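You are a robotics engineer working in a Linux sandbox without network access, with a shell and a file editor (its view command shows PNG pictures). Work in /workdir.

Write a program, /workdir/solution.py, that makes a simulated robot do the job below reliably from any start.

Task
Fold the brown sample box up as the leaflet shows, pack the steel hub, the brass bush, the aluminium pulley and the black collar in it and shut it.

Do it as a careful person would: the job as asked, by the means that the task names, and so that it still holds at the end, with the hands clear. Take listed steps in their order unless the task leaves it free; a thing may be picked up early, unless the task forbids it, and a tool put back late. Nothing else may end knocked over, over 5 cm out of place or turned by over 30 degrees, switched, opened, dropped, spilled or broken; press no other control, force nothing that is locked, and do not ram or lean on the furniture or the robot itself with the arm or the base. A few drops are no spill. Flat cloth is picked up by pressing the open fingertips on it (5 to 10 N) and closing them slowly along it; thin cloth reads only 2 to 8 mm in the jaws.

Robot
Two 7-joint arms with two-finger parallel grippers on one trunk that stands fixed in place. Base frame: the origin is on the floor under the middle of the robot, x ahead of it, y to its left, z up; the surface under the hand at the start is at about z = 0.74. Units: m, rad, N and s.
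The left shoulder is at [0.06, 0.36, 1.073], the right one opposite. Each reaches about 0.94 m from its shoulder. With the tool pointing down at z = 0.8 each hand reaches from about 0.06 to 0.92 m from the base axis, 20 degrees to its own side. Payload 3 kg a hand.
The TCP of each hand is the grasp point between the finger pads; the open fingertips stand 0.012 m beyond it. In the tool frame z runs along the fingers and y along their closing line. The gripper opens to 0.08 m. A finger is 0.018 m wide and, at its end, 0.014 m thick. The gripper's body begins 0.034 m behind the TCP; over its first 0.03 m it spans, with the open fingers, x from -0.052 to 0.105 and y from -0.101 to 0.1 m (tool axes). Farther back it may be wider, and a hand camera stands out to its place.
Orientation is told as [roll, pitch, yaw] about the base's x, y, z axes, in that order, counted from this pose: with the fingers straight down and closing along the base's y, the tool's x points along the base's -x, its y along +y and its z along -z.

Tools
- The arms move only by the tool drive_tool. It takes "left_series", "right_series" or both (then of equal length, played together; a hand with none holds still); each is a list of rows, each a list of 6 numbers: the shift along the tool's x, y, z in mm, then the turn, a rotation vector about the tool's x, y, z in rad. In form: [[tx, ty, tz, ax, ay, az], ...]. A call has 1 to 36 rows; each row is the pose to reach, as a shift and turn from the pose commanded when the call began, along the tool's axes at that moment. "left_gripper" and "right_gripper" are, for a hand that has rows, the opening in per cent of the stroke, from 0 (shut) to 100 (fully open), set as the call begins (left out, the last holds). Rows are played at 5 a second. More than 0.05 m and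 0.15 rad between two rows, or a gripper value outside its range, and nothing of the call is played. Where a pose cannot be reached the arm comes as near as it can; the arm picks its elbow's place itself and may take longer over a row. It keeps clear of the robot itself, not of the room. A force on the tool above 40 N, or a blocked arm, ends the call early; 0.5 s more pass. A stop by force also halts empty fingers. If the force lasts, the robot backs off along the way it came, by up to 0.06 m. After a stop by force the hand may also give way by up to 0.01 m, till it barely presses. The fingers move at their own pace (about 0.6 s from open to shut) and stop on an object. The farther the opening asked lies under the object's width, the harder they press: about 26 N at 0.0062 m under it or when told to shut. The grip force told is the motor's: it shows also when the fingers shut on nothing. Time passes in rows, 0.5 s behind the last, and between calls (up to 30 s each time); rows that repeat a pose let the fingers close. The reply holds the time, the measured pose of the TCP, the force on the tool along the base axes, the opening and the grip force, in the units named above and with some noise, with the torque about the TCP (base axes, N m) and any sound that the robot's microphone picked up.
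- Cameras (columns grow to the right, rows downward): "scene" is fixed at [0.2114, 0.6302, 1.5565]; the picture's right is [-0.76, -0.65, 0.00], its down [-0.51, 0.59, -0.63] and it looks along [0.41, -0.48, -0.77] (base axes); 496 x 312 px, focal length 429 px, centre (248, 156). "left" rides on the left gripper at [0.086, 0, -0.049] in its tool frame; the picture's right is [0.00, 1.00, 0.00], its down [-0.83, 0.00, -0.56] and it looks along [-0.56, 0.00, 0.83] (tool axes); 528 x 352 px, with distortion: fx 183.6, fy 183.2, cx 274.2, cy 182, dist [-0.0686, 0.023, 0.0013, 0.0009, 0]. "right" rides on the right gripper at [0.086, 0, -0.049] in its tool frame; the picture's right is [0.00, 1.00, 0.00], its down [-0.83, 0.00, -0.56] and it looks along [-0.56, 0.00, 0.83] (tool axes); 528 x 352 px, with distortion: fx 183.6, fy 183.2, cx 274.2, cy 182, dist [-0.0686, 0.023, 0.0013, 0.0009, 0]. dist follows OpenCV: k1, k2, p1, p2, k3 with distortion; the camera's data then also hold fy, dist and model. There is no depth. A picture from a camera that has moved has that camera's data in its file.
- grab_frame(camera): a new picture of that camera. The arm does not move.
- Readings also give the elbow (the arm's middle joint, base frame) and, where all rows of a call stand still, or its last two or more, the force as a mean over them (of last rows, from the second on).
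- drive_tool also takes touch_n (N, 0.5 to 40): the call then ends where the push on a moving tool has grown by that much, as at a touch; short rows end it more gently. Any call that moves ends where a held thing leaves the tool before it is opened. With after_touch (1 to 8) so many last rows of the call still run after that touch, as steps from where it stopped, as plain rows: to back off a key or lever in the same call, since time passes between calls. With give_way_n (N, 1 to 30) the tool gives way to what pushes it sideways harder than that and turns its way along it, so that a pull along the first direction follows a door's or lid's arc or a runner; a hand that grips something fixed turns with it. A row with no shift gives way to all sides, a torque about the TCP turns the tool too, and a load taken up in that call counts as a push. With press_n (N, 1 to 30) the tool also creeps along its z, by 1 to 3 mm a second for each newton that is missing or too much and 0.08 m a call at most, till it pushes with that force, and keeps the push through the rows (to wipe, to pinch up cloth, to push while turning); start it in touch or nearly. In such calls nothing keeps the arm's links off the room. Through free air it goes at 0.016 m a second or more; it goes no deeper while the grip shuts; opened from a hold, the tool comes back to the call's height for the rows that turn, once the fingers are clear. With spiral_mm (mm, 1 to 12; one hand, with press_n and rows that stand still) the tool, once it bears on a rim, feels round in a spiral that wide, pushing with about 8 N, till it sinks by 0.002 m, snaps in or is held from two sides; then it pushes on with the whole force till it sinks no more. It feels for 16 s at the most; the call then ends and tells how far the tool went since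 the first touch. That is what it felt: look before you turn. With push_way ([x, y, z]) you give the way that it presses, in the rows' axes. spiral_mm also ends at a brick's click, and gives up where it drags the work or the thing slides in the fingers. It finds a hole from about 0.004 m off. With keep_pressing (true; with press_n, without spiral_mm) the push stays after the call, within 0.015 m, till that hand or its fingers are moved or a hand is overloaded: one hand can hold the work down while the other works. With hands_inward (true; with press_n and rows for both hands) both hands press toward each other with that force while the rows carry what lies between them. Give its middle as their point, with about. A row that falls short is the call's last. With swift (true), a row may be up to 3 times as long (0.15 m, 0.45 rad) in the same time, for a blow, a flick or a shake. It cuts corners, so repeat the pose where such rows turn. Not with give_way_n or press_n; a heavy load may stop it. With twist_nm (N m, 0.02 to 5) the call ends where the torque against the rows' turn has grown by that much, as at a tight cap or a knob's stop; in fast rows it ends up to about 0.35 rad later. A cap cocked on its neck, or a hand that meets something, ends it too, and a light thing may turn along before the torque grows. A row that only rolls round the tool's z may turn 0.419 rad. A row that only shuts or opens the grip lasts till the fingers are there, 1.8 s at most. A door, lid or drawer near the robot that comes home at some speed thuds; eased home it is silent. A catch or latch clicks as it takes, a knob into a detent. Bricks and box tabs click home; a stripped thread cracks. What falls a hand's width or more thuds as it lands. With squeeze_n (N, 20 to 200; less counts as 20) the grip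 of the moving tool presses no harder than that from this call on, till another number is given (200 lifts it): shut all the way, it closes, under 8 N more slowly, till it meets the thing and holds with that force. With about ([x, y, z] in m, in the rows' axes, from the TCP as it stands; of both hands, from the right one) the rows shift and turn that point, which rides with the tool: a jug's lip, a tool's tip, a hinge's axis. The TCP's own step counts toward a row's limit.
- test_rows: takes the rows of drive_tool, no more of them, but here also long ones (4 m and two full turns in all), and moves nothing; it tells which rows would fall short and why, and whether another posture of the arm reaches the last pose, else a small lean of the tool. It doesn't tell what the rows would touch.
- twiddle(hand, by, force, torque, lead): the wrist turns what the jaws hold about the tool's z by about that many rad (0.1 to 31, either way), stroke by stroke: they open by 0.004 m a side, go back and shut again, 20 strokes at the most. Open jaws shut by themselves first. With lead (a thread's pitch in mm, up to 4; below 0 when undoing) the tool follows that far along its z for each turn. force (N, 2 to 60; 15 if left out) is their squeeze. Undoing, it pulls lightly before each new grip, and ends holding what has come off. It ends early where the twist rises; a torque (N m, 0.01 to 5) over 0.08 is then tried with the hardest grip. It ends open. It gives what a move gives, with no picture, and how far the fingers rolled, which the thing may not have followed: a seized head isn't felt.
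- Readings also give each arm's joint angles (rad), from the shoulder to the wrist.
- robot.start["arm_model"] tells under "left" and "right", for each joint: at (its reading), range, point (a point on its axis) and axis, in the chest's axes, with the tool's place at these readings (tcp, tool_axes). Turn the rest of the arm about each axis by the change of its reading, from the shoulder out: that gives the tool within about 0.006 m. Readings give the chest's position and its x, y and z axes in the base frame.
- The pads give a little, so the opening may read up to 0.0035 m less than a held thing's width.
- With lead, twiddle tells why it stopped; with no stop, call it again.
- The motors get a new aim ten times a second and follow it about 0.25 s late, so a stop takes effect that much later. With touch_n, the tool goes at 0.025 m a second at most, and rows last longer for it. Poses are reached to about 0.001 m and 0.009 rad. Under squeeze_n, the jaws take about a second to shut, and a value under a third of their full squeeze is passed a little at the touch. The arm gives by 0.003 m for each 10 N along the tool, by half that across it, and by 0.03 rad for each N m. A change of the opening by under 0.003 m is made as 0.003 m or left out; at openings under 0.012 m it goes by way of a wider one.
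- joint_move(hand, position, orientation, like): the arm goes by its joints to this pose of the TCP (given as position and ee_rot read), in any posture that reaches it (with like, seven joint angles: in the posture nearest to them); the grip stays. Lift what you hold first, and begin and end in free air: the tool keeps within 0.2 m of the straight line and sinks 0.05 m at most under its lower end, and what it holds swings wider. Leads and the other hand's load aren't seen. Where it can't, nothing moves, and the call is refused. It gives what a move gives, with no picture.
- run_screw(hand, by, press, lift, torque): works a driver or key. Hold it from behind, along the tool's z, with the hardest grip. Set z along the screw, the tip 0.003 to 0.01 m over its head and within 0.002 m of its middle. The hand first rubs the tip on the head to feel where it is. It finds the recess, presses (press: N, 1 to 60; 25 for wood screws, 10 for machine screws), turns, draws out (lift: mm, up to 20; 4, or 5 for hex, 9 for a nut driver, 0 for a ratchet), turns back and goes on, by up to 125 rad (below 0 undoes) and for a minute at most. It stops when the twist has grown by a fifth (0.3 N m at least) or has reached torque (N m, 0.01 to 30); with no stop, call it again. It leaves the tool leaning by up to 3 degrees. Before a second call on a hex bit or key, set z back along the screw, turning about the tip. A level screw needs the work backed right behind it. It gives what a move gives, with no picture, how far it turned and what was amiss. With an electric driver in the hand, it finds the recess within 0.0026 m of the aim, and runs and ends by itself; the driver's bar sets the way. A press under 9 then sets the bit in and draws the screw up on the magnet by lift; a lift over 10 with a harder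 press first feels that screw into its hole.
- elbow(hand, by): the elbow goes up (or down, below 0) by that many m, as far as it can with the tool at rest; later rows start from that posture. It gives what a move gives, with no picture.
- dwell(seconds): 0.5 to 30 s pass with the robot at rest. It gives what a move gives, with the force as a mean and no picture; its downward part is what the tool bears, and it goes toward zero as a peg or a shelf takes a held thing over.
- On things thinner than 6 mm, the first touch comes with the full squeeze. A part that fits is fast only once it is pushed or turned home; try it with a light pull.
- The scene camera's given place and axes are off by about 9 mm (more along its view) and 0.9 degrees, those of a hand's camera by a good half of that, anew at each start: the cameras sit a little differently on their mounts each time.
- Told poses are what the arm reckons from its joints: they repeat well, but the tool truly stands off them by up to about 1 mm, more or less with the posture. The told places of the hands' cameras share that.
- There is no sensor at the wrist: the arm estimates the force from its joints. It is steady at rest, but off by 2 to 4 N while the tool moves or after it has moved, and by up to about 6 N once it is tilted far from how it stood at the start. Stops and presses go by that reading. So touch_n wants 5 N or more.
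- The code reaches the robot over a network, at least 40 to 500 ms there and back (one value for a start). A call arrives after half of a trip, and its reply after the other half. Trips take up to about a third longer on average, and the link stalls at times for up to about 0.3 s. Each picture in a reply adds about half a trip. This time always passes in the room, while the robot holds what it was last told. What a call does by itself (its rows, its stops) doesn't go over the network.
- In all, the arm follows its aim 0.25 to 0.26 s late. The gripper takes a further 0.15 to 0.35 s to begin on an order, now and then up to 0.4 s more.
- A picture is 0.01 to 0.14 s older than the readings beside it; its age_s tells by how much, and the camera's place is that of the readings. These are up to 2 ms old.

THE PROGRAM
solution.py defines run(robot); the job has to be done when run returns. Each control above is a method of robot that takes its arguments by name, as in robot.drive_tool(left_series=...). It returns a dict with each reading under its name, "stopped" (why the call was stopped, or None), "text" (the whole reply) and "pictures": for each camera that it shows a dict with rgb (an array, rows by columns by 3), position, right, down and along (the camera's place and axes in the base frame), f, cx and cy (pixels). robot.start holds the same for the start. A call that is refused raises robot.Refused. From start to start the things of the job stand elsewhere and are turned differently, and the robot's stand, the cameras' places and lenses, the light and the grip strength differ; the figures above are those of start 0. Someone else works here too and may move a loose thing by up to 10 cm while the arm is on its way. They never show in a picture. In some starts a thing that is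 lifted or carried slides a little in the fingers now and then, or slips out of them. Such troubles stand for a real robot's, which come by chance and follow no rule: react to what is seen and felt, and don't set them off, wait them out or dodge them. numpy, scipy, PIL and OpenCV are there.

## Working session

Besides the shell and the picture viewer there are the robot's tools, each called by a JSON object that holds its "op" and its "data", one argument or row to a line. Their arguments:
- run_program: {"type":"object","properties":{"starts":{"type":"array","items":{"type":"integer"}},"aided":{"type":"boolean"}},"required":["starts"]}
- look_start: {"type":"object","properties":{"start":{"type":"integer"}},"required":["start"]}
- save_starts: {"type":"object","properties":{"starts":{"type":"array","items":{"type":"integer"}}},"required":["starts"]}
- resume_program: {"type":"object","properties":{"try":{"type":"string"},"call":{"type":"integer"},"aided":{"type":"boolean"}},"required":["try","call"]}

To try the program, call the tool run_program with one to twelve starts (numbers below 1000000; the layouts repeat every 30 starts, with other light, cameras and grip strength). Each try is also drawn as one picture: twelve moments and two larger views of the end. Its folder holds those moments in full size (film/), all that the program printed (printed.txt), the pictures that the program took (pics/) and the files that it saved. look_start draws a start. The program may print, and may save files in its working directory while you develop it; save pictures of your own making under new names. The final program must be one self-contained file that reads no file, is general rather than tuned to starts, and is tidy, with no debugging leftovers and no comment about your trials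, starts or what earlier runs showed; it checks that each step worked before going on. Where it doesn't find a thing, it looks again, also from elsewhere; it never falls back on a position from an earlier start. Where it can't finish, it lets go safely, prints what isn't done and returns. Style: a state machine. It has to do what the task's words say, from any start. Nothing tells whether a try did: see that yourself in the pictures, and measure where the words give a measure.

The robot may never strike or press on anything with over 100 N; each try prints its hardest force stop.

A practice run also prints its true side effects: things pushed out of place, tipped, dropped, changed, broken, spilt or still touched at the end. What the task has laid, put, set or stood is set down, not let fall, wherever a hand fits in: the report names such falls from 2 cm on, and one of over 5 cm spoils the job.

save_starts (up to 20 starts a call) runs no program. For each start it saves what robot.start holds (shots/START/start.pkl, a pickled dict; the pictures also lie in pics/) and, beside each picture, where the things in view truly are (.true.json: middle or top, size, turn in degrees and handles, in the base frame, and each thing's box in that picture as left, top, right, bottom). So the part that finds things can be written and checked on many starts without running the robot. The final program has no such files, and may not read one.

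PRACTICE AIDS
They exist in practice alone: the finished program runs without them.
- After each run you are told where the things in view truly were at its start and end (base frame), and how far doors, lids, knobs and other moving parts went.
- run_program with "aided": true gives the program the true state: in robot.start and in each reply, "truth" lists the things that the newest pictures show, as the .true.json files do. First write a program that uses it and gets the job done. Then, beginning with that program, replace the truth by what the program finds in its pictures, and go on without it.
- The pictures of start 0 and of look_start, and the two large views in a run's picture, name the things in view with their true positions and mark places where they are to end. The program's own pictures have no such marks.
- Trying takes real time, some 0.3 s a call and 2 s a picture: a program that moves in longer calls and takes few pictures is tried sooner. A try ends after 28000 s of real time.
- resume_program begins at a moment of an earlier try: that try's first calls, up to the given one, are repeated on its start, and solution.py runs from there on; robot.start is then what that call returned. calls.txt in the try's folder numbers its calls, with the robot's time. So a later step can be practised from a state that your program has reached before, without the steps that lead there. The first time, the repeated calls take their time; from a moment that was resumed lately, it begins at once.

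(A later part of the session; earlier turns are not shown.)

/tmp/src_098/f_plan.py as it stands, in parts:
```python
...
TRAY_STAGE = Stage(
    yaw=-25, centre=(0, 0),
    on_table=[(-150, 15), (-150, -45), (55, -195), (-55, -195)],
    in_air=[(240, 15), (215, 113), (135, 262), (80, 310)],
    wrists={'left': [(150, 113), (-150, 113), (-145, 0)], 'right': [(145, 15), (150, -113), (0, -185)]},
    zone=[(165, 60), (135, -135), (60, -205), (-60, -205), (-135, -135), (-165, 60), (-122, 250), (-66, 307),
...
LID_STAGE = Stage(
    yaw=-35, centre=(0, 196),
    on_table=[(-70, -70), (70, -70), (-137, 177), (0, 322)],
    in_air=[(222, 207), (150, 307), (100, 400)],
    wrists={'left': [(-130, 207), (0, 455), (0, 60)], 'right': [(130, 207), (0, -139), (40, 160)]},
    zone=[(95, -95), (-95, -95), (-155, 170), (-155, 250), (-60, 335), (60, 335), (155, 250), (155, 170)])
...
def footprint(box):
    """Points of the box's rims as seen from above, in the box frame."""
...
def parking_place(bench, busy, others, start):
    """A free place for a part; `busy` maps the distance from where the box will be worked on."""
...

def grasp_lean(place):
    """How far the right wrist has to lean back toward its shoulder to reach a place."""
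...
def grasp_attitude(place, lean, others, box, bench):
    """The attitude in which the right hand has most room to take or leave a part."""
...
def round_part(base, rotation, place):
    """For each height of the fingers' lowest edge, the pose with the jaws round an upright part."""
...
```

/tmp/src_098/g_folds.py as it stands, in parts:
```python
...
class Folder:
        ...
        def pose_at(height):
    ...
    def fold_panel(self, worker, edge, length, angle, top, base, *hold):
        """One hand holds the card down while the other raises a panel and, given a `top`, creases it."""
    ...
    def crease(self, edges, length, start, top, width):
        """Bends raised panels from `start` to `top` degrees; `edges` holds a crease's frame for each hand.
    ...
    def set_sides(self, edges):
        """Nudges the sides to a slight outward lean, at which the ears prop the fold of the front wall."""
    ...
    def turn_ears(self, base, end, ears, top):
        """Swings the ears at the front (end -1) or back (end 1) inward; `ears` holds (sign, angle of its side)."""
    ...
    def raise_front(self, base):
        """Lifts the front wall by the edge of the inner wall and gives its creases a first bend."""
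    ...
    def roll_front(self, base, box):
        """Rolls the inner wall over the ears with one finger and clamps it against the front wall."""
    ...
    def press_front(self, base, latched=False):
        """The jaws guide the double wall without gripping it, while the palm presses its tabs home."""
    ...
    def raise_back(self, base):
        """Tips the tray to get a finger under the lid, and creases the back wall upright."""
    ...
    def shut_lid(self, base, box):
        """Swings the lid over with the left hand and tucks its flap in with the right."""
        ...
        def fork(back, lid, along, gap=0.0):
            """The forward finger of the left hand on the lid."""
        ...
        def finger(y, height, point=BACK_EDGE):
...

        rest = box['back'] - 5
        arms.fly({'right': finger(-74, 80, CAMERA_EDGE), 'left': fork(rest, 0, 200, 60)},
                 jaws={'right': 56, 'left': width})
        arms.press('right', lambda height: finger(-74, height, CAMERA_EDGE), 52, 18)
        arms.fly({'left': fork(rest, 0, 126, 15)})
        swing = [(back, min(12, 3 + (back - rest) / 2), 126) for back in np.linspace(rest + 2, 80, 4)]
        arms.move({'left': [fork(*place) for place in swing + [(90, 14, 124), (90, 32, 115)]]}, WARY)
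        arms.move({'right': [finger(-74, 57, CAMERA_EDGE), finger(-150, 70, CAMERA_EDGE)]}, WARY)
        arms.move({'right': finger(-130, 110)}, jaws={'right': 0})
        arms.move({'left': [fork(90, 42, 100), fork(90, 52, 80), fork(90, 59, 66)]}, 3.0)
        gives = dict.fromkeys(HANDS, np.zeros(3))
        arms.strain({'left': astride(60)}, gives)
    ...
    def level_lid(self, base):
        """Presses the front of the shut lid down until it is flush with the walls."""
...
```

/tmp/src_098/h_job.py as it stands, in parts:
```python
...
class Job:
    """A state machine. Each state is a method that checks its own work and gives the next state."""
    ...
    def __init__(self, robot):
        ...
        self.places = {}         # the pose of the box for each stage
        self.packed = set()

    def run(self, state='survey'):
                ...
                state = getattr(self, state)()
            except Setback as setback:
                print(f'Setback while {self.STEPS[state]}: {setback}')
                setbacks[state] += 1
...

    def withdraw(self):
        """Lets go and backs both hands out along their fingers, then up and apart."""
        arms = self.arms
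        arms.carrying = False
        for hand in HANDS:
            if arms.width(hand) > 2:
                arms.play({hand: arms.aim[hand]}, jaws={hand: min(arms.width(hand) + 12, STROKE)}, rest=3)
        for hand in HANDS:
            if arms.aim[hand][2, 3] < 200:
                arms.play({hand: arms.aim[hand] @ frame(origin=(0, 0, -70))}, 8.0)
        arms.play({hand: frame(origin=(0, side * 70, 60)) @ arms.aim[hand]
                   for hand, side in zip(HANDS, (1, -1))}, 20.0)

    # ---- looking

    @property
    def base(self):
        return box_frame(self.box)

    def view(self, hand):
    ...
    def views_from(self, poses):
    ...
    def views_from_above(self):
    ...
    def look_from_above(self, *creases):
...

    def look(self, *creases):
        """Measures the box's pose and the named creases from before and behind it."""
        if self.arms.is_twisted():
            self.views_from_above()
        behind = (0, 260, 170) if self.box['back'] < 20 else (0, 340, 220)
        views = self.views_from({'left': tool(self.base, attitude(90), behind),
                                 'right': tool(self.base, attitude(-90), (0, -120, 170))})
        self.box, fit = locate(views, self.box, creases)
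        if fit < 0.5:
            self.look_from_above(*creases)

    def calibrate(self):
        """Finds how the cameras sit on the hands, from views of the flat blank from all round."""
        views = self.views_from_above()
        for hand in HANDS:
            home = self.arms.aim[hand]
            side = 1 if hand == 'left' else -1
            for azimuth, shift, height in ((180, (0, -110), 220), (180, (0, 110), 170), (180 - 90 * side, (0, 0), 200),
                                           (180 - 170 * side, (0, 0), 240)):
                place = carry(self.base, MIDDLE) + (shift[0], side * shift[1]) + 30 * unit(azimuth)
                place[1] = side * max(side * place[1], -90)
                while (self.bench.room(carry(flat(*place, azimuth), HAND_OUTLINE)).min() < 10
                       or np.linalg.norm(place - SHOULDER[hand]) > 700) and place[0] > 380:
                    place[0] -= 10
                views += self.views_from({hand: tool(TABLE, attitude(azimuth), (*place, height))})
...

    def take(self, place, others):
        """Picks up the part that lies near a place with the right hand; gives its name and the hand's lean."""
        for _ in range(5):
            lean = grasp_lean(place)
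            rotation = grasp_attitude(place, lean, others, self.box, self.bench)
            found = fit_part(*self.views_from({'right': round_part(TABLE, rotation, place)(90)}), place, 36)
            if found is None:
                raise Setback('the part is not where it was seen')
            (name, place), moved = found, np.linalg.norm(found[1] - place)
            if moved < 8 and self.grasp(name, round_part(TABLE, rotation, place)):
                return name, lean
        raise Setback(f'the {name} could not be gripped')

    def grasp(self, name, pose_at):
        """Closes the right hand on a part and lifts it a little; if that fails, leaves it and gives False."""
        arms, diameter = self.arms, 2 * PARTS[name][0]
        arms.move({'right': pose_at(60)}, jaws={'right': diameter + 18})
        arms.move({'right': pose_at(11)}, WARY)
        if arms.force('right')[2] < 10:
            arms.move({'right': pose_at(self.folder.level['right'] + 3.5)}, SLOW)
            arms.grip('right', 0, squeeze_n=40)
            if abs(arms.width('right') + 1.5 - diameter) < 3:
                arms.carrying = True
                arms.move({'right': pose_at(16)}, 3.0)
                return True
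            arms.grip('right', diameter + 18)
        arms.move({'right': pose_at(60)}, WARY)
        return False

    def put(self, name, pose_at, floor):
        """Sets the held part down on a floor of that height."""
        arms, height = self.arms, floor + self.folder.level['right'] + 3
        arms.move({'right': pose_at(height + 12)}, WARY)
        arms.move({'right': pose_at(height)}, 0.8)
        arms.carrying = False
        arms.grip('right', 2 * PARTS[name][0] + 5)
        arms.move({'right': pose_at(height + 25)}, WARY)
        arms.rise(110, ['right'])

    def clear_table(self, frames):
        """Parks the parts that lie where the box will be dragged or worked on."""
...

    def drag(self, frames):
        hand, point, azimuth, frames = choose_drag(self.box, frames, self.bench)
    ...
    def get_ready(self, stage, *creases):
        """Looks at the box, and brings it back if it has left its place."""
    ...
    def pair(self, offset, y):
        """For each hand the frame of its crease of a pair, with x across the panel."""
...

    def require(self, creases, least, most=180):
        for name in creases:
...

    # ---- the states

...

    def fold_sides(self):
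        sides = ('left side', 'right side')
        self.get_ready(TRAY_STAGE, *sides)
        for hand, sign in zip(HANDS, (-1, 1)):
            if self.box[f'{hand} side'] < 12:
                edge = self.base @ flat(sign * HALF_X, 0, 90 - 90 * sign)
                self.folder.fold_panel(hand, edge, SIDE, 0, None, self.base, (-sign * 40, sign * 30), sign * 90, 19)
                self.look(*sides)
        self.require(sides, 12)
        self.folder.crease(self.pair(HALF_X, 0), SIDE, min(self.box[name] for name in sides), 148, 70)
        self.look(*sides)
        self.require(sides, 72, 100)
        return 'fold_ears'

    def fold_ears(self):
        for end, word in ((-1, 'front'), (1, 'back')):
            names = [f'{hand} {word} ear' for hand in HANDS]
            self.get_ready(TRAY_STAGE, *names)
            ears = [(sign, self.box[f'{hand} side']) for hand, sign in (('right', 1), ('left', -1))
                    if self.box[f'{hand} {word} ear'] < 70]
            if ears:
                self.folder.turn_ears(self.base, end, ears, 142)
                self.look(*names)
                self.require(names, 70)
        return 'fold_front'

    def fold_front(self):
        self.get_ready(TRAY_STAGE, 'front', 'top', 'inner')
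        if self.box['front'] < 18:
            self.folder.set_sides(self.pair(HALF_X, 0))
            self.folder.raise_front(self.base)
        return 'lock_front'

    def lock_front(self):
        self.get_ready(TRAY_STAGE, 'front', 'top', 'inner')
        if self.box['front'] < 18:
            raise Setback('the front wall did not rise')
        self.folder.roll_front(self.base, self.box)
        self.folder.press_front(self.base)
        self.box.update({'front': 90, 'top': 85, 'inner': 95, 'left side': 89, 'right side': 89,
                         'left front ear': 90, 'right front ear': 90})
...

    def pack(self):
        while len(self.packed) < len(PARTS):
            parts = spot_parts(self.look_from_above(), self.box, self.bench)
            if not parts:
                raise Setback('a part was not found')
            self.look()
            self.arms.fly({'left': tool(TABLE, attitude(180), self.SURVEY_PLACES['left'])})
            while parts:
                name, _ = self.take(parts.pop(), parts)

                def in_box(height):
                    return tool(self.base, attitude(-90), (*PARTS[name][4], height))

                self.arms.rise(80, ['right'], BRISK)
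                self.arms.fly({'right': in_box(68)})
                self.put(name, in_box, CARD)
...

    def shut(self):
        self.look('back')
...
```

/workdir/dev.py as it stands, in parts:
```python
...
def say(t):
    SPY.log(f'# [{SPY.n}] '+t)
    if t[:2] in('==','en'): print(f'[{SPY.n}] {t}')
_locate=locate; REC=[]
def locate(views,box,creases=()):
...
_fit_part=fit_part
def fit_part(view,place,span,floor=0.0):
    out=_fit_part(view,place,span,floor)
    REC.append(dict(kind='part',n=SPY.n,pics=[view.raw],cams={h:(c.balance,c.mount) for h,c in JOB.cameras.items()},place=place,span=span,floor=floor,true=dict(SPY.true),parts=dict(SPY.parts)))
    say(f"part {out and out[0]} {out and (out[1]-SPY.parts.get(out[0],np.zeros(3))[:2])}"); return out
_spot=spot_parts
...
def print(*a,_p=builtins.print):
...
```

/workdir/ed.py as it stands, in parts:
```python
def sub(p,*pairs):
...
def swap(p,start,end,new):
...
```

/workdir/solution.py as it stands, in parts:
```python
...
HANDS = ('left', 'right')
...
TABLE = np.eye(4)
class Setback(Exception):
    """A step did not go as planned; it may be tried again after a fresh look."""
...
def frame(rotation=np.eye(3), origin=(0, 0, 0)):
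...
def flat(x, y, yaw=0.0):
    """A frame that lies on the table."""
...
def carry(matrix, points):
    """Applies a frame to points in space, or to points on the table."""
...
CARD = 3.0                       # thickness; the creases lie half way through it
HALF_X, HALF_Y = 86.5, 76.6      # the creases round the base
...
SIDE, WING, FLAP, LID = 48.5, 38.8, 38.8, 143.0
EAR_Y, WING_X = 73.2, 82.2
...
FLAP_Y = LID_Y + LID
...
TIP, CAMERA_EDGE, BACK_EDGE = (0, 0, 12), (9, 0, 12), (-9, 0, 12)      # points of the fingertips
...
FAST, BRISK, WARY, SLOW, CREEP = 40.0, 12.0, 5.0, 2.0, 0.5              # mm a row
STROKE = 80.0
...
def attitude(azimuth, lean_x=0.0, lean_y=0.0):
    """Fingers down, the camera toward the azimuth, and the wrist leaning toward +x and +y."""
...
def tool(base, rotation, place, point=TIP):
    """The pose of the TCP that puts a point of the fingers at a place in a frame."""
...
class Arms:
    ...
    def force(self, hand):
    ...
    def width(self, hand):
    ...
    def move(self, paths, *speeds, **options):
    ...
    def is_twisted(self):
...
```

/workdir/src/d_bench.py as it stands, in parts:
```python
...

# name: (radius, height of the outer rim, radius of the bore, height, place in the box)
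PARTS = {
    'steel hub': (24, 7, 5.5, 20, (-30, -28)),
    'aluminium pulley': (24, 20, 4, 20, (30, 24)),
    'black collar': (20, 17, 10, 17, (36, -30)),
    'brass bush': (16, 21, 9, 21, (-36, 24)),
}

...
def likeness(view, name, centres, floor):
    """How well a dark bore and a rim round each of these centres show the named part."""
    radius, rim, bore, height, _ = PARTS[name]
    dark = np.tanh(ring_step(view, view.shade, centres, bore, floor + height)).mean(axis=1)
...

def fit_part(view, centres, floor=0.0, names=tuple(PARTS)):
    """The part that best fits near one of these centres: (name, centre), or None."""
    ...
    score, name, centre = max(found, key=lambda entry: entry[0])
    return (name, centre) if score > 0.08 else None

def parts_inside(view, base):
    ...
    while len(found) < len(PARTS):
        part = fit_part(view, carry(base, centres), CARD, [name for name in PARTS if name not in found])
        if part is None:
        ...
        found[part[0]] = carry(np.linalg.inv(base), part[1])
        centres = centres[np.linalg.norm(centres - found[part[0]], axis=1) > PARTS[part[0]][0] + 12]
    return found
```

```bash
cd /workdir; cat > /tmp/e.py <<'EOF'
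from ed import *
sub('src/d_bench.py',
("""# name: (radius, height of the outer rim, radius of the bore, height, place in the box)
PARTS = {
    'steel hub': (24, 7, 5.5, 20, (-30, -28)),
    'aluminium pulley': (24, 20, 4, 20, (30, 24)),
    'black collar': (20, 17, 10, 17, (36, -30)),
    'brass bush': (16, 21, 9, 21, (-36, 24)),
}""","""# name: (radius, height of the outer rim, radius of the bore, height)
PARTS = {
    'steel hub': (24, 7, 5.5, 20),
    'aluminium pulley': (24, 20, 4, 20),
    'black collar': (20, 17, 10, 17),
    'brass bush': (16, 21, 9, 21),
}"""),
("radius, rim, bore, height, _ = PARTS[name]","radius, rim, bore, height = PARTS[name]"),
("def fit_part(view, centres, floor=0.0, names=tuple(PARTS)):","def fit_part(view, centres, floor=0.0, names=tuple(PARTS), least=0.08):"),
("if score > 0.08 else","if score > least else"),
("[name for name in PARTS if name not in found])","[name for name in PARTS if name not in found], 0.13)"),
("""    \"\"\"The parts on the floor of the box, with their places in its frame.\"\"\"""","""    \"\"\"The parts on the floor of the box, as (radius, place in the box frame).\"\"\""""),
("""PARTS[part[0]][0] + 12]
    return found
""","""PARTS[part[0]][0] + 12]
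    return [(PARTS[name][0], place) for name, place in found.items()]
"""))
sub('src/f_plan.py',("def grasp_lean(",'''def place_inside(radius, others):
    """A place on the box's floor with room for a part and for the fingers at its sides."""
    places = lattice(48, 1.5)
    x, y = places.T
    gaps = [64 - radius - np.abs(x), y + 60 - radius, 33 - y]
    for other_radius, other in others:
        gaps.append(np.linalg.norm(places - other, axis=1) - radius - other_radius)
        gaps += [np.linalg.norm(places + (side * (radius + 10), 0) - other, axis=1) - 10 - other_radius
                 for side in (-1, 1)]
    off_corner = np.hypot(np.abs(x) - 36, np.abs(y + 1.5) - 28.5)
    return places[(np.minimum(np.min(gaps, axis=0), 4) - 0.02 * off_corner).argmax()]


def grasp_lean('''))
sub('dev.py',("""def fit_part(view,place,span,floor=0.0):
    out=_fit_part(view,place,span,floor)
    REC.append(dict(kind='part',n=SPY.n,pics=[view.raw],cams={h:(c.balance,c.mount) for h,c in JOB.cameras.items()},place=place,span=span,floor=floor,true=dict(SPY.true),parts=dict(SPY.parts)))
    say(f"part {out and out[0]} {out and (out[1]-SPY.parts.get(out[0],np.zeros(3))[:2])}"); return out""",
"""def fit_part(view,centres,floor=0.0,*a):
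    out=_fit_part(view,centres,floor,*a)
    if not floor or len(a[0])==4: REC.append(dict(kind='part',n=SPY.n,pics=[view.raw],cams={h:(c.balance,c.mount) for h,c in JOB.cameras.items()},place=centres.mean(0),floor=floor,true=dict(SPY.true),parts=dict(SPY.parts)))
    say(f"part{' in box' if floor else ''} {out and out[0]} {out and (out[1]-SPY.parts.get(out[0],np.zeros(3))[:2])}"); return out"""),
("if t[:2] in('==','en'): print(f'[{SPY.n}] {t}')","if t[:2] in('en',) or t[:2]=='==' and RESUME: print(f'[{SPY.n}] {t}')"),
("    _p(*a)\n","    _p(*[str(x)[:130] for x in a])\n"))
sub('src/h_job.py',("        self.packed = set()\n",""),
("""            except Setback as setback:
""","""            except (Setback, self.robot.Refused) as setback:
"""))
swap('src/h_job.py',"    def withdraw(","    # ---- looking",'''    def withdraw(self):
        """Sets down what is held and backs the hands out along their fingers, one that bears on the box last."""
        arms = self.arms
        try:
            if arms.carrying and arms.width('right') > 20:
                lowered = frame(origin=(0, 0, 15 - arms.aim['right'][2, 3])) @ arms.aim['right']
                arms.play({'right': lowered}, SLOW, touch_n=8)
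            arms.carrying = False
            for hand in sorted(HANDS, key=lambda hand: arms.force(hand)[2]):
                if arms.aim[hand][2, 3] < 200:
                    if arms.width(hand) > 2:
                        arms.play({hand: arms.aim[hand]}, jaws={hand: np.clip(arms.width(hand) + 8, 48, STROKE)}, rest=3)
                    arms.play({hand: arms.aim[hand] @ frame(origin=(0, 0, -70))}, 8.0)
            arms.play({hand: frame(origin=(0, side * 70, 60)) @ arms.aim[hand]
                       for hand, side in zip(HANDS, (1, -1))}, 20.0)
        except Setback as setback:
            print(f'The hands stay where they are: {setback}')

''')
swap('src/h_job.py',"    def look(self","    def calibrate(",'''    def look(self, *creases):
        """Measures the box's pose and the named creases, from its ends or, once the lid is up, from its sides."""
        if self.arms.is_twisted():
            self.views_from_above()
        if self.box['back'] < 20:
            stands = {'left': (90, (0, 260, 170)), 'right': (-90, (0, -120, 170))}
        else:
            self.arms.rise(190)
            stands = {'left': (180, (-120, 40, 190)), 'right': (0, (120, 40, 190))}
        views = self.views_from({hand: tool(self.base, attitude(azimuth), place)
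                                 for hand, (azimuth, place) in stands.items()})
        self.box, fit = locate(views, self.box, creases)
        if fit < 0.5:
            self.look_from_above(*creases)

    def verify(self, creases, expected, least, most=180):
        """Looks whether creases that were just folded have come to rest where they should."""
        self.box.update(dict.fromkeys(creases, expected))
        self.look(*creases)
        for name in creases:
            if not least <= self.box[name] <= most:
                raise Setback(f'the {name} stands at {self.box[name]:.0f} degrees')

''')
swap('src/h_job.py',"    def take(","    def drag(",'''    def take(self, place, others):
        """Picks up the part that lies near a place with the right hand; gives its radius and the hand's lean."""
        for _ in range(5):
            lean = grasp_lean(place)
            rotation = grasp_attitude(place, lean, others, self.box, self.bench)
            if self.box['back'] > 20:
                self.arms.rise(150, ['right'])
                self.arms.fly({'right': round_part(TABLE, rotation, place)(150)})
            found = fit_part(*self.views_from({'right': round_part(TABLE, rotation, place)(90)}), place + lattice(36, 2))
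            if found is None:
                raise Setback('the part is not where it was seen')
            (name, place), moved = found, np.linalg.norm(found[1] - place)
            if moved < 8 and self.grasp(PARTS[name][0], round_part(TABLE, rotation, place)):
                return PARTS[name][0], lean
        raise Setback(f'the {name} could not be gripped')

    def grasp(self, radius, pose_at):
        """Closes the right hand on a part and lifts it a little; if that fails, leaves it and gives False."""
        arms = self.arms
        arms.move({'right': pose_at(60)}, jaws={'right': 2 * radius + 18})
        arms.move({'right': pose_at(11)}, WARY)
        if arms.force('right')[2] < 10:
            arms.move({'right': pose_at(self.folder.level['right'] + 3.5)}, SLOW)
            arms.grip('right', 0, squeeze_n=40)
            if abs(arms.width('right') + 1.5 - 2 * radius) < 3:
                arms.carrying = True
                arms.move({'right': pose_at(16)}, 3.0)
                return True
            arms.grip('right', 2 * radius + 18)
        arms.move({'right': pose_at(60)}, WARY)
        return False

    def put(self, radius, pose_at, floor):
        """Sets the held part down on a floor of that height."""
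        arms, height = self.arms, floor + self.folder.level['right'] + 3
        arms.move({'right': pose_at(height + 12)}, WARY)
        arms.move({'right': pose_at(height)}, 0.8)
        arms.carrying = False
        arms.grip('right', 2 * radius + 5)
        arms.move({'right': pose_at(height + 25)}, WARY)
        arms.rise(110, ['right'])

    def busy_map(self, frames=()):
        """The distance from where the box will be worked on, or dragged along these frames."""
        return distance_to(covered([carry(flat(*pose), stage.zone) for stage, pose in self.places.items()]
                                   + [carry(pose, footprint(self.box)) for pose in frames]))

    def park(self, place, others, busy):
        """Moves a part to a free place within easy reach, and gives that place."""
        goal = parking_place(self.bench, busy, others, place)
        radius, lean = self.take(place, others)
        at_goal = round_part(TABLE, grasp_attitude(goal, lean, others, self.box, self.bench), goal)
        height = 35 if self.box['front'] < 20 else 70
        self.arms.rise(height + 12, ['right'], BRISK)
        self.arms.fly({'right': at_goal(height)})
        self.put(radius, at_goal, 0.0)
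        return goal

    def clear_table(self, frames):
        """Parks the parts that lie in the box's way or almost out of reach."""
        busy = self.busy_map(frames[1:])
        for _ in range(4):
            parts = spot_parts(self.look_from_above(), self.box, self.bench)
            in_the_way = [number for number, place in enumerate(parts)
                          if look_up(busy, place) < 28 or grasp_lean(place)]
            if not in_the_way:
                return
            for number in sorted(in_the_way, key=lambda number: parts[number][1]):
                parts[number] = self.park(parts[number], parts[:number] + parts[number + 1:], busy)
        raise Setback('a part keeps lying in the way')

    def find_parts(self):
        """The places of the parts on the table; if none shows from above, both hands look from elsewhere."""
        parts = spot_parts(self.look_from_above(), self.box, self.bench)
        for shift in ((130, 100, -90), (130, -160, -90), (-40, -160, -90)):
            if parts:
                return parts
            parts = spot_parts(self.views_from({hand: tool(TABLE, attitude(180), np.add(place, shift))
                                                for hand, place in self.SURVEY_PLACES.items()}), self.box, self.bench)
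        return parts

    def pack_part(self, place, others, inside):
        """Takes a part from the table into the box; gives its radius and its place there."""
        if grasp_lean(place):
            place = self.park(place, others, self.busy_map())
        radius, _ = self.take(place, others)
        goal = place_inside(radius, inside)

        def in_box(height):
            return tool(self.base, attitude(-90), (*goal, height))

        self.arms.rise(80, ['right'], BRISK)
        beside_lid = carry(np.linalg.inv(self.base), place)[1] - 30
        if beside_lid > 0:
            self.arms.move({'right': frame(origin=-beside_lid * self.base[:3, 1]) @ self.arms.aim['right']})
        self.arms.fly({'right': in_box(68)})
        self.put(radius, in_box, CARD)
        return radius, goal

''')
swap('src/h_job.py',"    def require(","    # ---- the states","")
s=open('src/h_job.py').read()
s=s[:s.index("    def fold_sides(")]+'''    def fold_sides(self):
        sides = ('left side', 'right side')
        self.get_ready(TRAY_STAGE, *sides)
        for hand, sign, side in zip(HANDS, (-1, 1), sides):
            if self.box[side] < 12:
                self.folder.fold_panel(hand, self.pair(HALF_X, 0)[hand], SIDE, 0, None,
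                                       self.base, (-sign * 40, sign * 30), sign * 90, 19)
                self.verify([side], 22, 12)
        self.folder.crease(self.pair(HALF_X, 0), SIDE, min(self.box[side] for side in sides), 148, 70)
        self.verify(sides, 86, 72, 100)
        return 'fold_ears'

    def fold_ears(self):
        for end, word in ((-1, 'front'), (1, 'back')):
            names = [f'{hand} {word} ear' for hand in HANDS]
            self.get_ready(TRAY_STAGE, *names)
            ears = [(sign, self.box[f'{hand} side']) for hand, sign in (('right', 1), ('left', -1))
                    if self.box[f'{hand} {word} ear'] < 70]
            if ears:
                self.folder.turn_ears(self.base, end, ears, 142)
                self.verify(names, 85, 70)
                self.box.update(dict.fromkeys(names, 85))
        return 'fold_front'

    def fold_front(self):
        self.get_ready(TRAY_STAGE, 'front', 'left side', 'right side')
        if self.box['front'] < 18:
            self.folder.set_sides(self.pair(HALF_X, 0))
            self.folder.raise_front(self.base)
            self.box.update({'top': 27, 'left side': 84, 'right side': 84})
            self.verify(['front'], 30, 18)
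        return 'lock_front'

    def lock_front(self):
        locked = {'front': 90, 'top': 80, 'inner': 99, 'left side': 89, 'right side': 89,
                  'left front ear': 90, 'right front ear': 90}
        self.get_ready(TRAY_STAGE, 'front', 'top', 'inner')
        if self.box['front'] < 82:
            self.folder.roll_front(self.base, self.box)
            self.folder.press_front(self.base)
            self.box.update(locked)
            self.verify(['front'], 90, 82)
        self.box.update(locked)
        return 'fold_wings'

    def fold_wings(self):
        self.get_ready(LID_STAGE, 'left wing', 'right wing')
        for hand, sign in zip(HANDS, (-1, 1)):
            wing = f'{hand} wing'
            if self.box[wing] < 87:
                self.folder.fold_panel(hand, self.pair(WING_X, 207)[hand], WING, self.box[wing], 156,
                                       self.base, (-sign * 52, 207), 90 + 90 * sign, 14)
                self.verify([wing], 93, 87)
        return 'fold_flap'

    def fold_flap(self):
        self.get_ready(LID_STAGE, 'flap')
        if self.box['flap'] < 48:
            self.folder.fold_panel('left', self.base @ flat(0, FLAP_Y, 90), FLAP, self.box['flap'], 97,
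                                   self.base, (0, 150), -90, 0)
            self.verify(['flap'], 58, 48)
        return 'fold_back'

    def fold_back(self):
        self.get_ready(LID_STAGE, 'back')
        if self.box['back'] < 25:
            self.folder.raise_back(self.base)
            self.verify(['back'], 42, 25)
        return 'pack'

    def pack(self):
        for _ in range(5):
            parts = self.find_parts() if self.box['lid'] else None
            self.arms.fly({'left': tool(TABLE, attitude(180), self.SURVEY_PLACES['left'])})
        return 'shut'

    def shut(self):
        self.look('back', 'lid')
        if self.box['back'] + self.box['lid'] < 165:
            self.folder.shut_lid(self.base, self.box)
            self.box.update(back=88, flap=88)
            self.verify(['lid'], 90, 77)
        self.folder.level_lid(self.base)
        self.verify(['lid'], 92, 87)
        return None


def run(robot):
    Job(robot).run()
'''
open('src/h_job.py','w').write(s)
swap('src/h_job.py',"    def pack(self","    def shut(",'''    def pack(self):
        for _ in range(4):
            self.look('back')
            self.arms.fly({'left': tool(TABLE, attitude(180), self.SURVEY_PLACES['left'])})
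            inside = parts_inside(*self.views_from({'right': tool(self.base, attitude(-90), (0, 20, 130))}), self.base)
            if len(inside) == len(PARTS):
                return 'shut'
            parts = self.find_parts()
            if not parts:
                raise Setback('a part was not found')
            while parts and len(inside) < len(PARTS):
                inside.append(self.pack_part(parts.pop(0), parts, inside))
        raise Setback('not all parts are seen in the box')

''')
sub('src/g_folds.py',
("""        rest = box['back'] - 5
        arms.fly({'right': finger(-74, 80, CAMERA_EDGE), 'left': fork(rest, 0, 200, 60)},""",
"""        rest, bent = box['back'] - 5, max(box['lid'] - 5, 0)
        arms.fly({'right': finger(-74, 80, CAMERA_EDGE), 'left': fork(rest, bent, 200, 60)},"""),
("""        arms.fly({'left': fork(rest, 0, 126, 15)})
        swing = [(back, min(12, 3 + (back - rest) / 2), 126) for back in np.linspace(rest + 2, 80, 4)]
        arms.move({'left': [fork(*place) for place in swing + [(90, 14, 124), (90, 32, 115)]]}, WARY)
""","""        arms.fly({'left': fork(rest, bent, 126, 15)})
        swing = [(back, min(12, 3 + (back - rest) / 2), 126) for back in np.linspace(rest + 2, 80, 4)]
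        arms.move({'left': [fork(back, max(lid, bent), along)
                            for back, lid, along in swing + [(90, 14, 124), (90, 32, 115)]]}, WARY)
"""),
("        arms.move({'left': [fork(90, 42, 100), fork(90, 52, 80), fork(90, 59, 66)]}, 3.0)\n",
 "        arms.move({'left': [fork(90, max(lid, bent), along) for lid, along in ((42, 100), (52, 80), (59, 66))]}, 3.0)\n"))
EOF
python3 /tmp/e.py; ./mk.sh dev 'TRIES=3'; python3 -m pyflakes solution.py 2>/dev/null | head; python3 - <<'EOF'
import sys; sys.path.insert(0,'/workdir')
from eye import *
import itertools
for o in [(24,24,20,16),(16,20,24,24),(20,24,16,24)]:
    ins=[]
    for r in o: ins.append((r,place_inside(r,ins)))
    print(ins)
ins=[(24,np.array([0,0.]))]
for r in (24,20,16): ins.append((r,place_inside(r,ins)))
print(ins)
EOF
```

```text
[(24, array([-36., -30.])), (24, array([ 36., -30.])), (20, array([-36.,  27.])), (16, array([36., 27.]))]
[(16, array([-36., -30.])), (20, array([ 36., -30.])), (24, array([-36.,  27.])), (24, array([36., 27.]))]
[(20, array([-36., -30.])), (24, array([ 36., -30.])), (16, array([-36.,  27.])), (24, array([36., 27.]))]
[(24, array([0., 0.])), (24, array([-39. , -34.5])), (20, array([ 40.5, -36. ])), (16, array([-43.5,  31.5]))]
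```

{"op": "run_program", "data": {
  "starts": [1,2,5,6,9,10,14,17,20,21],
  "aided": true
}}

```text
start 1: the program ran to its end; ended at 924 s after 364 calls; force stops 0; side effects: none; picture: runs/099_start1/film.png
truly, at the start (base frame, m): brown sample box middle [0.664, 0.223, 0.741], turned 13.0 degrees; steel hub middle [0.481, -0.196, 0.75], turned 3.0 degrees; brown sample box inside top [0.664, 0.225, 0.743], turned 13.0 degrees; brass bush middle [0.643, 0.001, 0.75], turned -10.0 degrees; aluminium pulley middle [0.643, -0.072, 0.75], turned -78.0 degrees; black collar middle [0.503, 0.011, 0.748], turned 73.0 degrees; brown sample box left back ear middle [0.534, 0.296, 0.741], turned to 0.0 degrees (shut 90.0, open 0.0); brown sample box left side middle [0.556, 0.198, 0.741], turned to 0.0 degrees (shut 90.0, open 0.0); brown sample box left lid wing middle [0.522, 0.395, 0.741], turned to 0.0 degrees (shut 90.0, open 0.0); brown sample box left front ear middle [0.579, 0.099, 0.741], turned to -0.0 degrees (shut 90.0, open 0.0); brown sample box back wall middle [0.641, 0.321, 0.741], turned to -0.0 degrees (shut 90.0, open 0.0); brown sample box lid middle [0.62, 0.415, 0.741], turned to 0.0 degrees (shut 90.0, open 0.0); brown sample box inner wall middle [0.699, 0.072, 0.741], turned to 0.0 degrees (shut 90.0, open 0.0); brown sample box wall top middle [0.693, 0.098, 0.741], turned to -0.0 degrees (shut 90.0, open 0.0); brown sample box front wall middle [0.687, 0.125, 0.741], turned to -0.0 degrees (shut 90.0, open 0.0); brown sample box lid flap middle [0.6, 0.503, 0.741], turned to 0.0 degrees (shut 90.0, open 0.0)
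truly, at the end (base frame, m): brown sample box middle [0.531, 0.06, 0.742], turned -26.0 degrees; steel hub middle [0.437, -0.251, 0.75], turned 3.0 degrees; brown sample box inside top [0.532, 0.061, 0.743], turned -26.0 degrees; brass bush middle [0.757, -0.075, 0.75], turned -10.0 degrees; aluminium pulley middle [0.7, -0.132, 0.75], turned -78.0 degrees; black collar middle [0.645, -0.182, 0.748], turned 73.0 degrees; brown sample box lid middle [0.616, 0.237, 0.741], turned to 0.0 degrees (shut 90.0, open 0.0); brown sample box inner wall middle [0.468, -0.072, 0.771], turned to 1.1 degrees (shut 90.0, open 0.0); brown sample box lid flap middle [0.655, 0.319, 0.742], turned to 0.0 degrees (shut 90.0, open 0.0); brown sample box left lid wing middle [0.527, 0.283, 0.742], turned to 0.1 degrees (shut 90.0, open 0.0); brown sample box wall top middle [0.477, -0.054, 0.751], turned to 35.7 degrees (shut 90.0, open 0.0); brown sample box back wall middle [0.575, 0.151, 0.742], turned to -0.0 degrees (shut 90.0, open 0.0); brown sample box left back ear middle [0.51, 0.154, 0.766], turned to 84.5 degrees (shut 90.0, open 0.0); brown sample box right lid wing middle [0.708, 0.196, 0.742], turned to 0.1 degrees (shut 90.0, open 0.0); brown sample box front wall middle [0.488, -0.031, 0.745], turned to 8.8 degrees (shut 90.0, open 0.0); brown sample box right front ear middle [0.555, -0.037, 0.771], turned to 82.8 degrees (shut 90.0, open 0.0)
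truly, parts that move: brown sample box left back ear turns from 90 (shut) to 0 (open) degrees: 0 at the start, -52.9 to 142.1 on the way, 84.5 at the end; brown sample box left side turns from 90 (shut) to 0 (open) degrees: 0 at the start, 0 to 154.4 on the way, 89.4 at the end; brown sample box left lid wing turns from 90 (shut) to 0 (open) degrees: 0 at the start, 0 to 0.1 on the way, 0.1 at the end; brown sample box left front ear turns from 90 (shut) to 0 (open) degrees: -0 at the start, -52.5 to 142 on the way, 84.3 at the end; brown sample box back wall turns from 90 (shut) to 0 (open) degrees: -0 at the start, -0.1 to 0.2 on the way, -0 at the end; brown sample box lid turns from 90 (shut) to 0 (open) degrees: 0 at the start, 0 to 0.1 on the way, 0 at the end; brown sample box inner wall turns from 90 (shut) to 0 (open) degrees: 0 at the start, -0.7 to 14 on the way, 1.1 at the end; brown sample box wall top turns from 90 (shut) to 0 (open) degrees: -0 at the start, -0 to 57.7 on the way, 35.7 at the end
Setback while folding the front wall up: the front stands at 11 degrees
Setback while folding the front wall up: the edge of the card was not felt
Setback while folding the front wall up: the edge of the card was not felt
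Not done: folding the front wall up, locking the inner wall, folding the wings, folding the flap, folding the back wall up, packing the part
[364] end Ls89 Rs79 Lf84 Rf83 Lb84 Rb84 F9 Top36 clicks0 [  50.1 -320.9   10. ] [262.2 -23.5  10. ] [235.5 -99.6  10. ] [ 207.6 -1

start 2: the program ran to its end; ended at 1490 s after 593 calls; force stops 2, the hardest at 46 N; side effects: none; picture: runs/099_start2/film.png
truly, at the start (base frame, m): brown sample box middle [0.477, 0.178, 0.741], turned -12.0 degrees; steel hub middle [0.376, -0.114, 0.75], turned 135.0 degrees; brown sample box inside top [0.478, 0.18, 0.743], turned -12.0 degrees; brass bush middle [0.52, -0.146, 0.75], turned 39.0 degrees; aluminium pulley middle [0.689, -0.07, 0.75], turned 175.0 degrees; black collar middle [0.48, -0.245, 0.748], turned 100.0 degrees; brown sample box right lid wing middle [0.618, 0.352, 0.741], turned to 0.0 degrees (shut 90.0, open 0.0); leaflet middle [0.8, 0.218, 0.873], turned -79.0 degrees; brown sample box right back ear middle [0.607, 0.253, 0.741], turned to 0.0 degrees (shut 90.0, open 0.0); brown sample box lid middle [0.519, 0.37, 0.741], turned to 0.0 degrees (shut 90.0, open 0.0); brown sample box back wall middle [0.499, 0.277, 0.741], turned to -0.0 degrees (shut 90.0, open 0.0); brown sample box lid flap middle [0.539, 0.459, 0.741], turned to 0.0 degrees (shut 90.0, open 0.0); brown sample box right side middle [0.586, 0.155, 0.741], turned to 0.0 degrees (shut 90.0, open 0.0); brown sample box left lid wing middle [0.422, 0.394, 0.741], turned to 0.0 degrees (shut 90.0, open 0.0); brown sample box left back ear middle [0.391, 0.3, 0.741], turned to 0.0 degrees (shut 90.0, open 0.0); brown sample box inner wall middle [0.444, 0.027,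 0.741], turned to 0.0 degrees (shut 90.0, open 0.0)
truly, at the end (base frame, m): brown sample box middle [0.464, -0.023, 0.741], turned -49.0 degrees; steel hub middle [0.464, 0.024, 0.753], turned 65.0 degrees; brown sample box inside top [0.466, -0.022, 0.743], turned -49.0 degrees; brass bush middle [0.508, -0.034, 0.753], turned -80.0 degrees; aluminium pulley middle [0.465, -0.073, 0.753], turned -153.0 degrees; black collar middle [0.426, 0.029, 0.756], turned -115.0 degrees; leaflet middle [0.823, 0.224, 0.873], turned -79.0 degrees; brown sample box lid flap middle [0.678, 0.162, 0.763], turned to 36.3 degrees (shut 90.0, open 0.0); brown sample box wall top middle [0.409, -0.071, 0.79], turned to 79.5 degrees (shut 90.0, open 0.0); brown sample box left lid wing middle [0.561, 0.168, 0.767], turned to 92.4 degrees (shut 90.0, open 0.0); brown sample box front wall middle [0.406, -0.073, 0.766], turned to 89.5 degrees (shut 90.0, open 0.0); brown sample box inner wall middle [0.412, -0.068, 0.767], turned to 99.5 degrees (shut 90.0, open 0.0); brown sample box lid middle [0.613, 0.105, 0.748], turned to -3.0 degrees (shut 90.0, open 0.0); brown sample box right side middle [0.521, -0.089, 0.766], turned to 88.8 degrees (shut 90.0, open 0.0); brown sample box right lid wing middle [0.667, 0.046, 0.767], turned to 94.6 degrees (shut 90.0, open 0.0); brown sample box left side middle [0.408, 0.043, 0.766], turned to 88.8 degrees (shut 90.0, open 0.0)
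truly, parts that move: brown sample box right lid wing turns from 90 (shut) to 0 (open) degrees: 0 at the start, 0 to 158.8 on the way, 94.6 at the end; brown sample box right back ear turns from 90 (shut) to 0 (open) degrees: 0 at the start, -21.4 to 143.6 on the way, 85.3 at the end; brown sample box lid turns from 90 (shut) to 0 (open) degrees: 0 at the start, -4.2 to 11.1 on the way, -3 at the end; brown sample box back wall turns from 90 (shut) to 0 (open) degrees: -0 at the start, -0.6 to 89.9 on the way, 85.1 at the end; brown sample box lid flap turns from 90 (shut) to 0 (open) degrees: 0 at the start, 0 to 134.5 on the way, 36.3 at the end; brown sample box right side turns from 90 (shut) to 0 (open) degrees: 0 at the start, 0 to 145.5 on the way, 88.8 at the end; brown sample box left lid wing turns from 90 (shut) to 0 (open) degrees: 0 at the start, 0 to 154.9 on the way, 92.4 at the end; brown sample box left back ear turns from 90 (shut) to 0 (open) degrees: 0 at the start, -23.3 to 144.8 on the way, 86.2 at the end
Setback while shutting the lid: stopped in row 15 (left hand): the force on the tool passed its limit at 46 N (the readings are fr
Setback while shutting the lid: stopped in row 15 (left hand): the force on the tool passed its limit at 46 N (the readings are fr
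Setback while shutting the lid: the hand found nothing to press on
Not done: shutting the lid
[593] end Ls89 Rs89 Lf90 Rf90 Lb86 Rb85 F90 Top80 In100 B6 Lid-3 Lw92 Rw95 Fl36 clicks2 [-35.3  30.7  13. ] [37.3 25.9 13. ] [ 38.

start 5: the program ran to its end; ended at 700 s after 325 calls; force stops 1, the hardest at 54 N; side effects: none; picture: runs/099_start5/film.png
truly, at the start (base frame, m): brown sample box middle [0.514, 0.131, 0.741], turned -15.0 degrees; steel hub middle [0.658, -0.061, 0.75], turned 53.0 degrees; brown sample box inside top [0.515, 0.133, 0.743], turned -15.0 degrees; brass bush middle [0.573, -0.067, 0.75], turned -66.0 degrees; aluminium pulley middle [0.755, -0.118, 0.75], turned -179.0 degrees; black collar middle [0.671, -0.18, 0.748], turned -173.0 degrees; brown sample box right back ear middle [0.647, 0.2, 0.741], turned to 0.0 degrees (shut 90.0, open 0.0); brown sample box right side middle [0.622, 0.103, 0.741], turned to 0.0 degrees (shut 90.0, open 0.0); brown sample box right lid wing middle [0.662, 0.298, 0.741], turned to 0.0 degrees (shut 90.0, open 0.0); brown sample box back wall middle [0.54, 0.228, 0.741], turned to -0.0 degrees (shut 90.0, open 0.0); leaflet middle [0.869, 0.213, 0.873], turned -103.0 degrees; brown sample box lid middle [0.564, 0.321, 0.741], turned to 0.0 degrees (shut 90.0, open 0.0); brown sample box right front ear middle [0.596, 0.004, 0.741], turned to -0.0 degrees (shut 90.0, open 0.0); brown sample box left back ear middle [0.433, 0.256, 0.741], turned to 0.0 degrees (shut 90.0, open 0.0); brown sample box lid flap middle [0.587, 0.409, 0.741], turned to 0.0 degrees (shut 90.0, open 0.0); brown sample box front wall middle [0.489, 0.033, 0.741], turned to -0.0 degrees (shut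 90.0, open 0.0)
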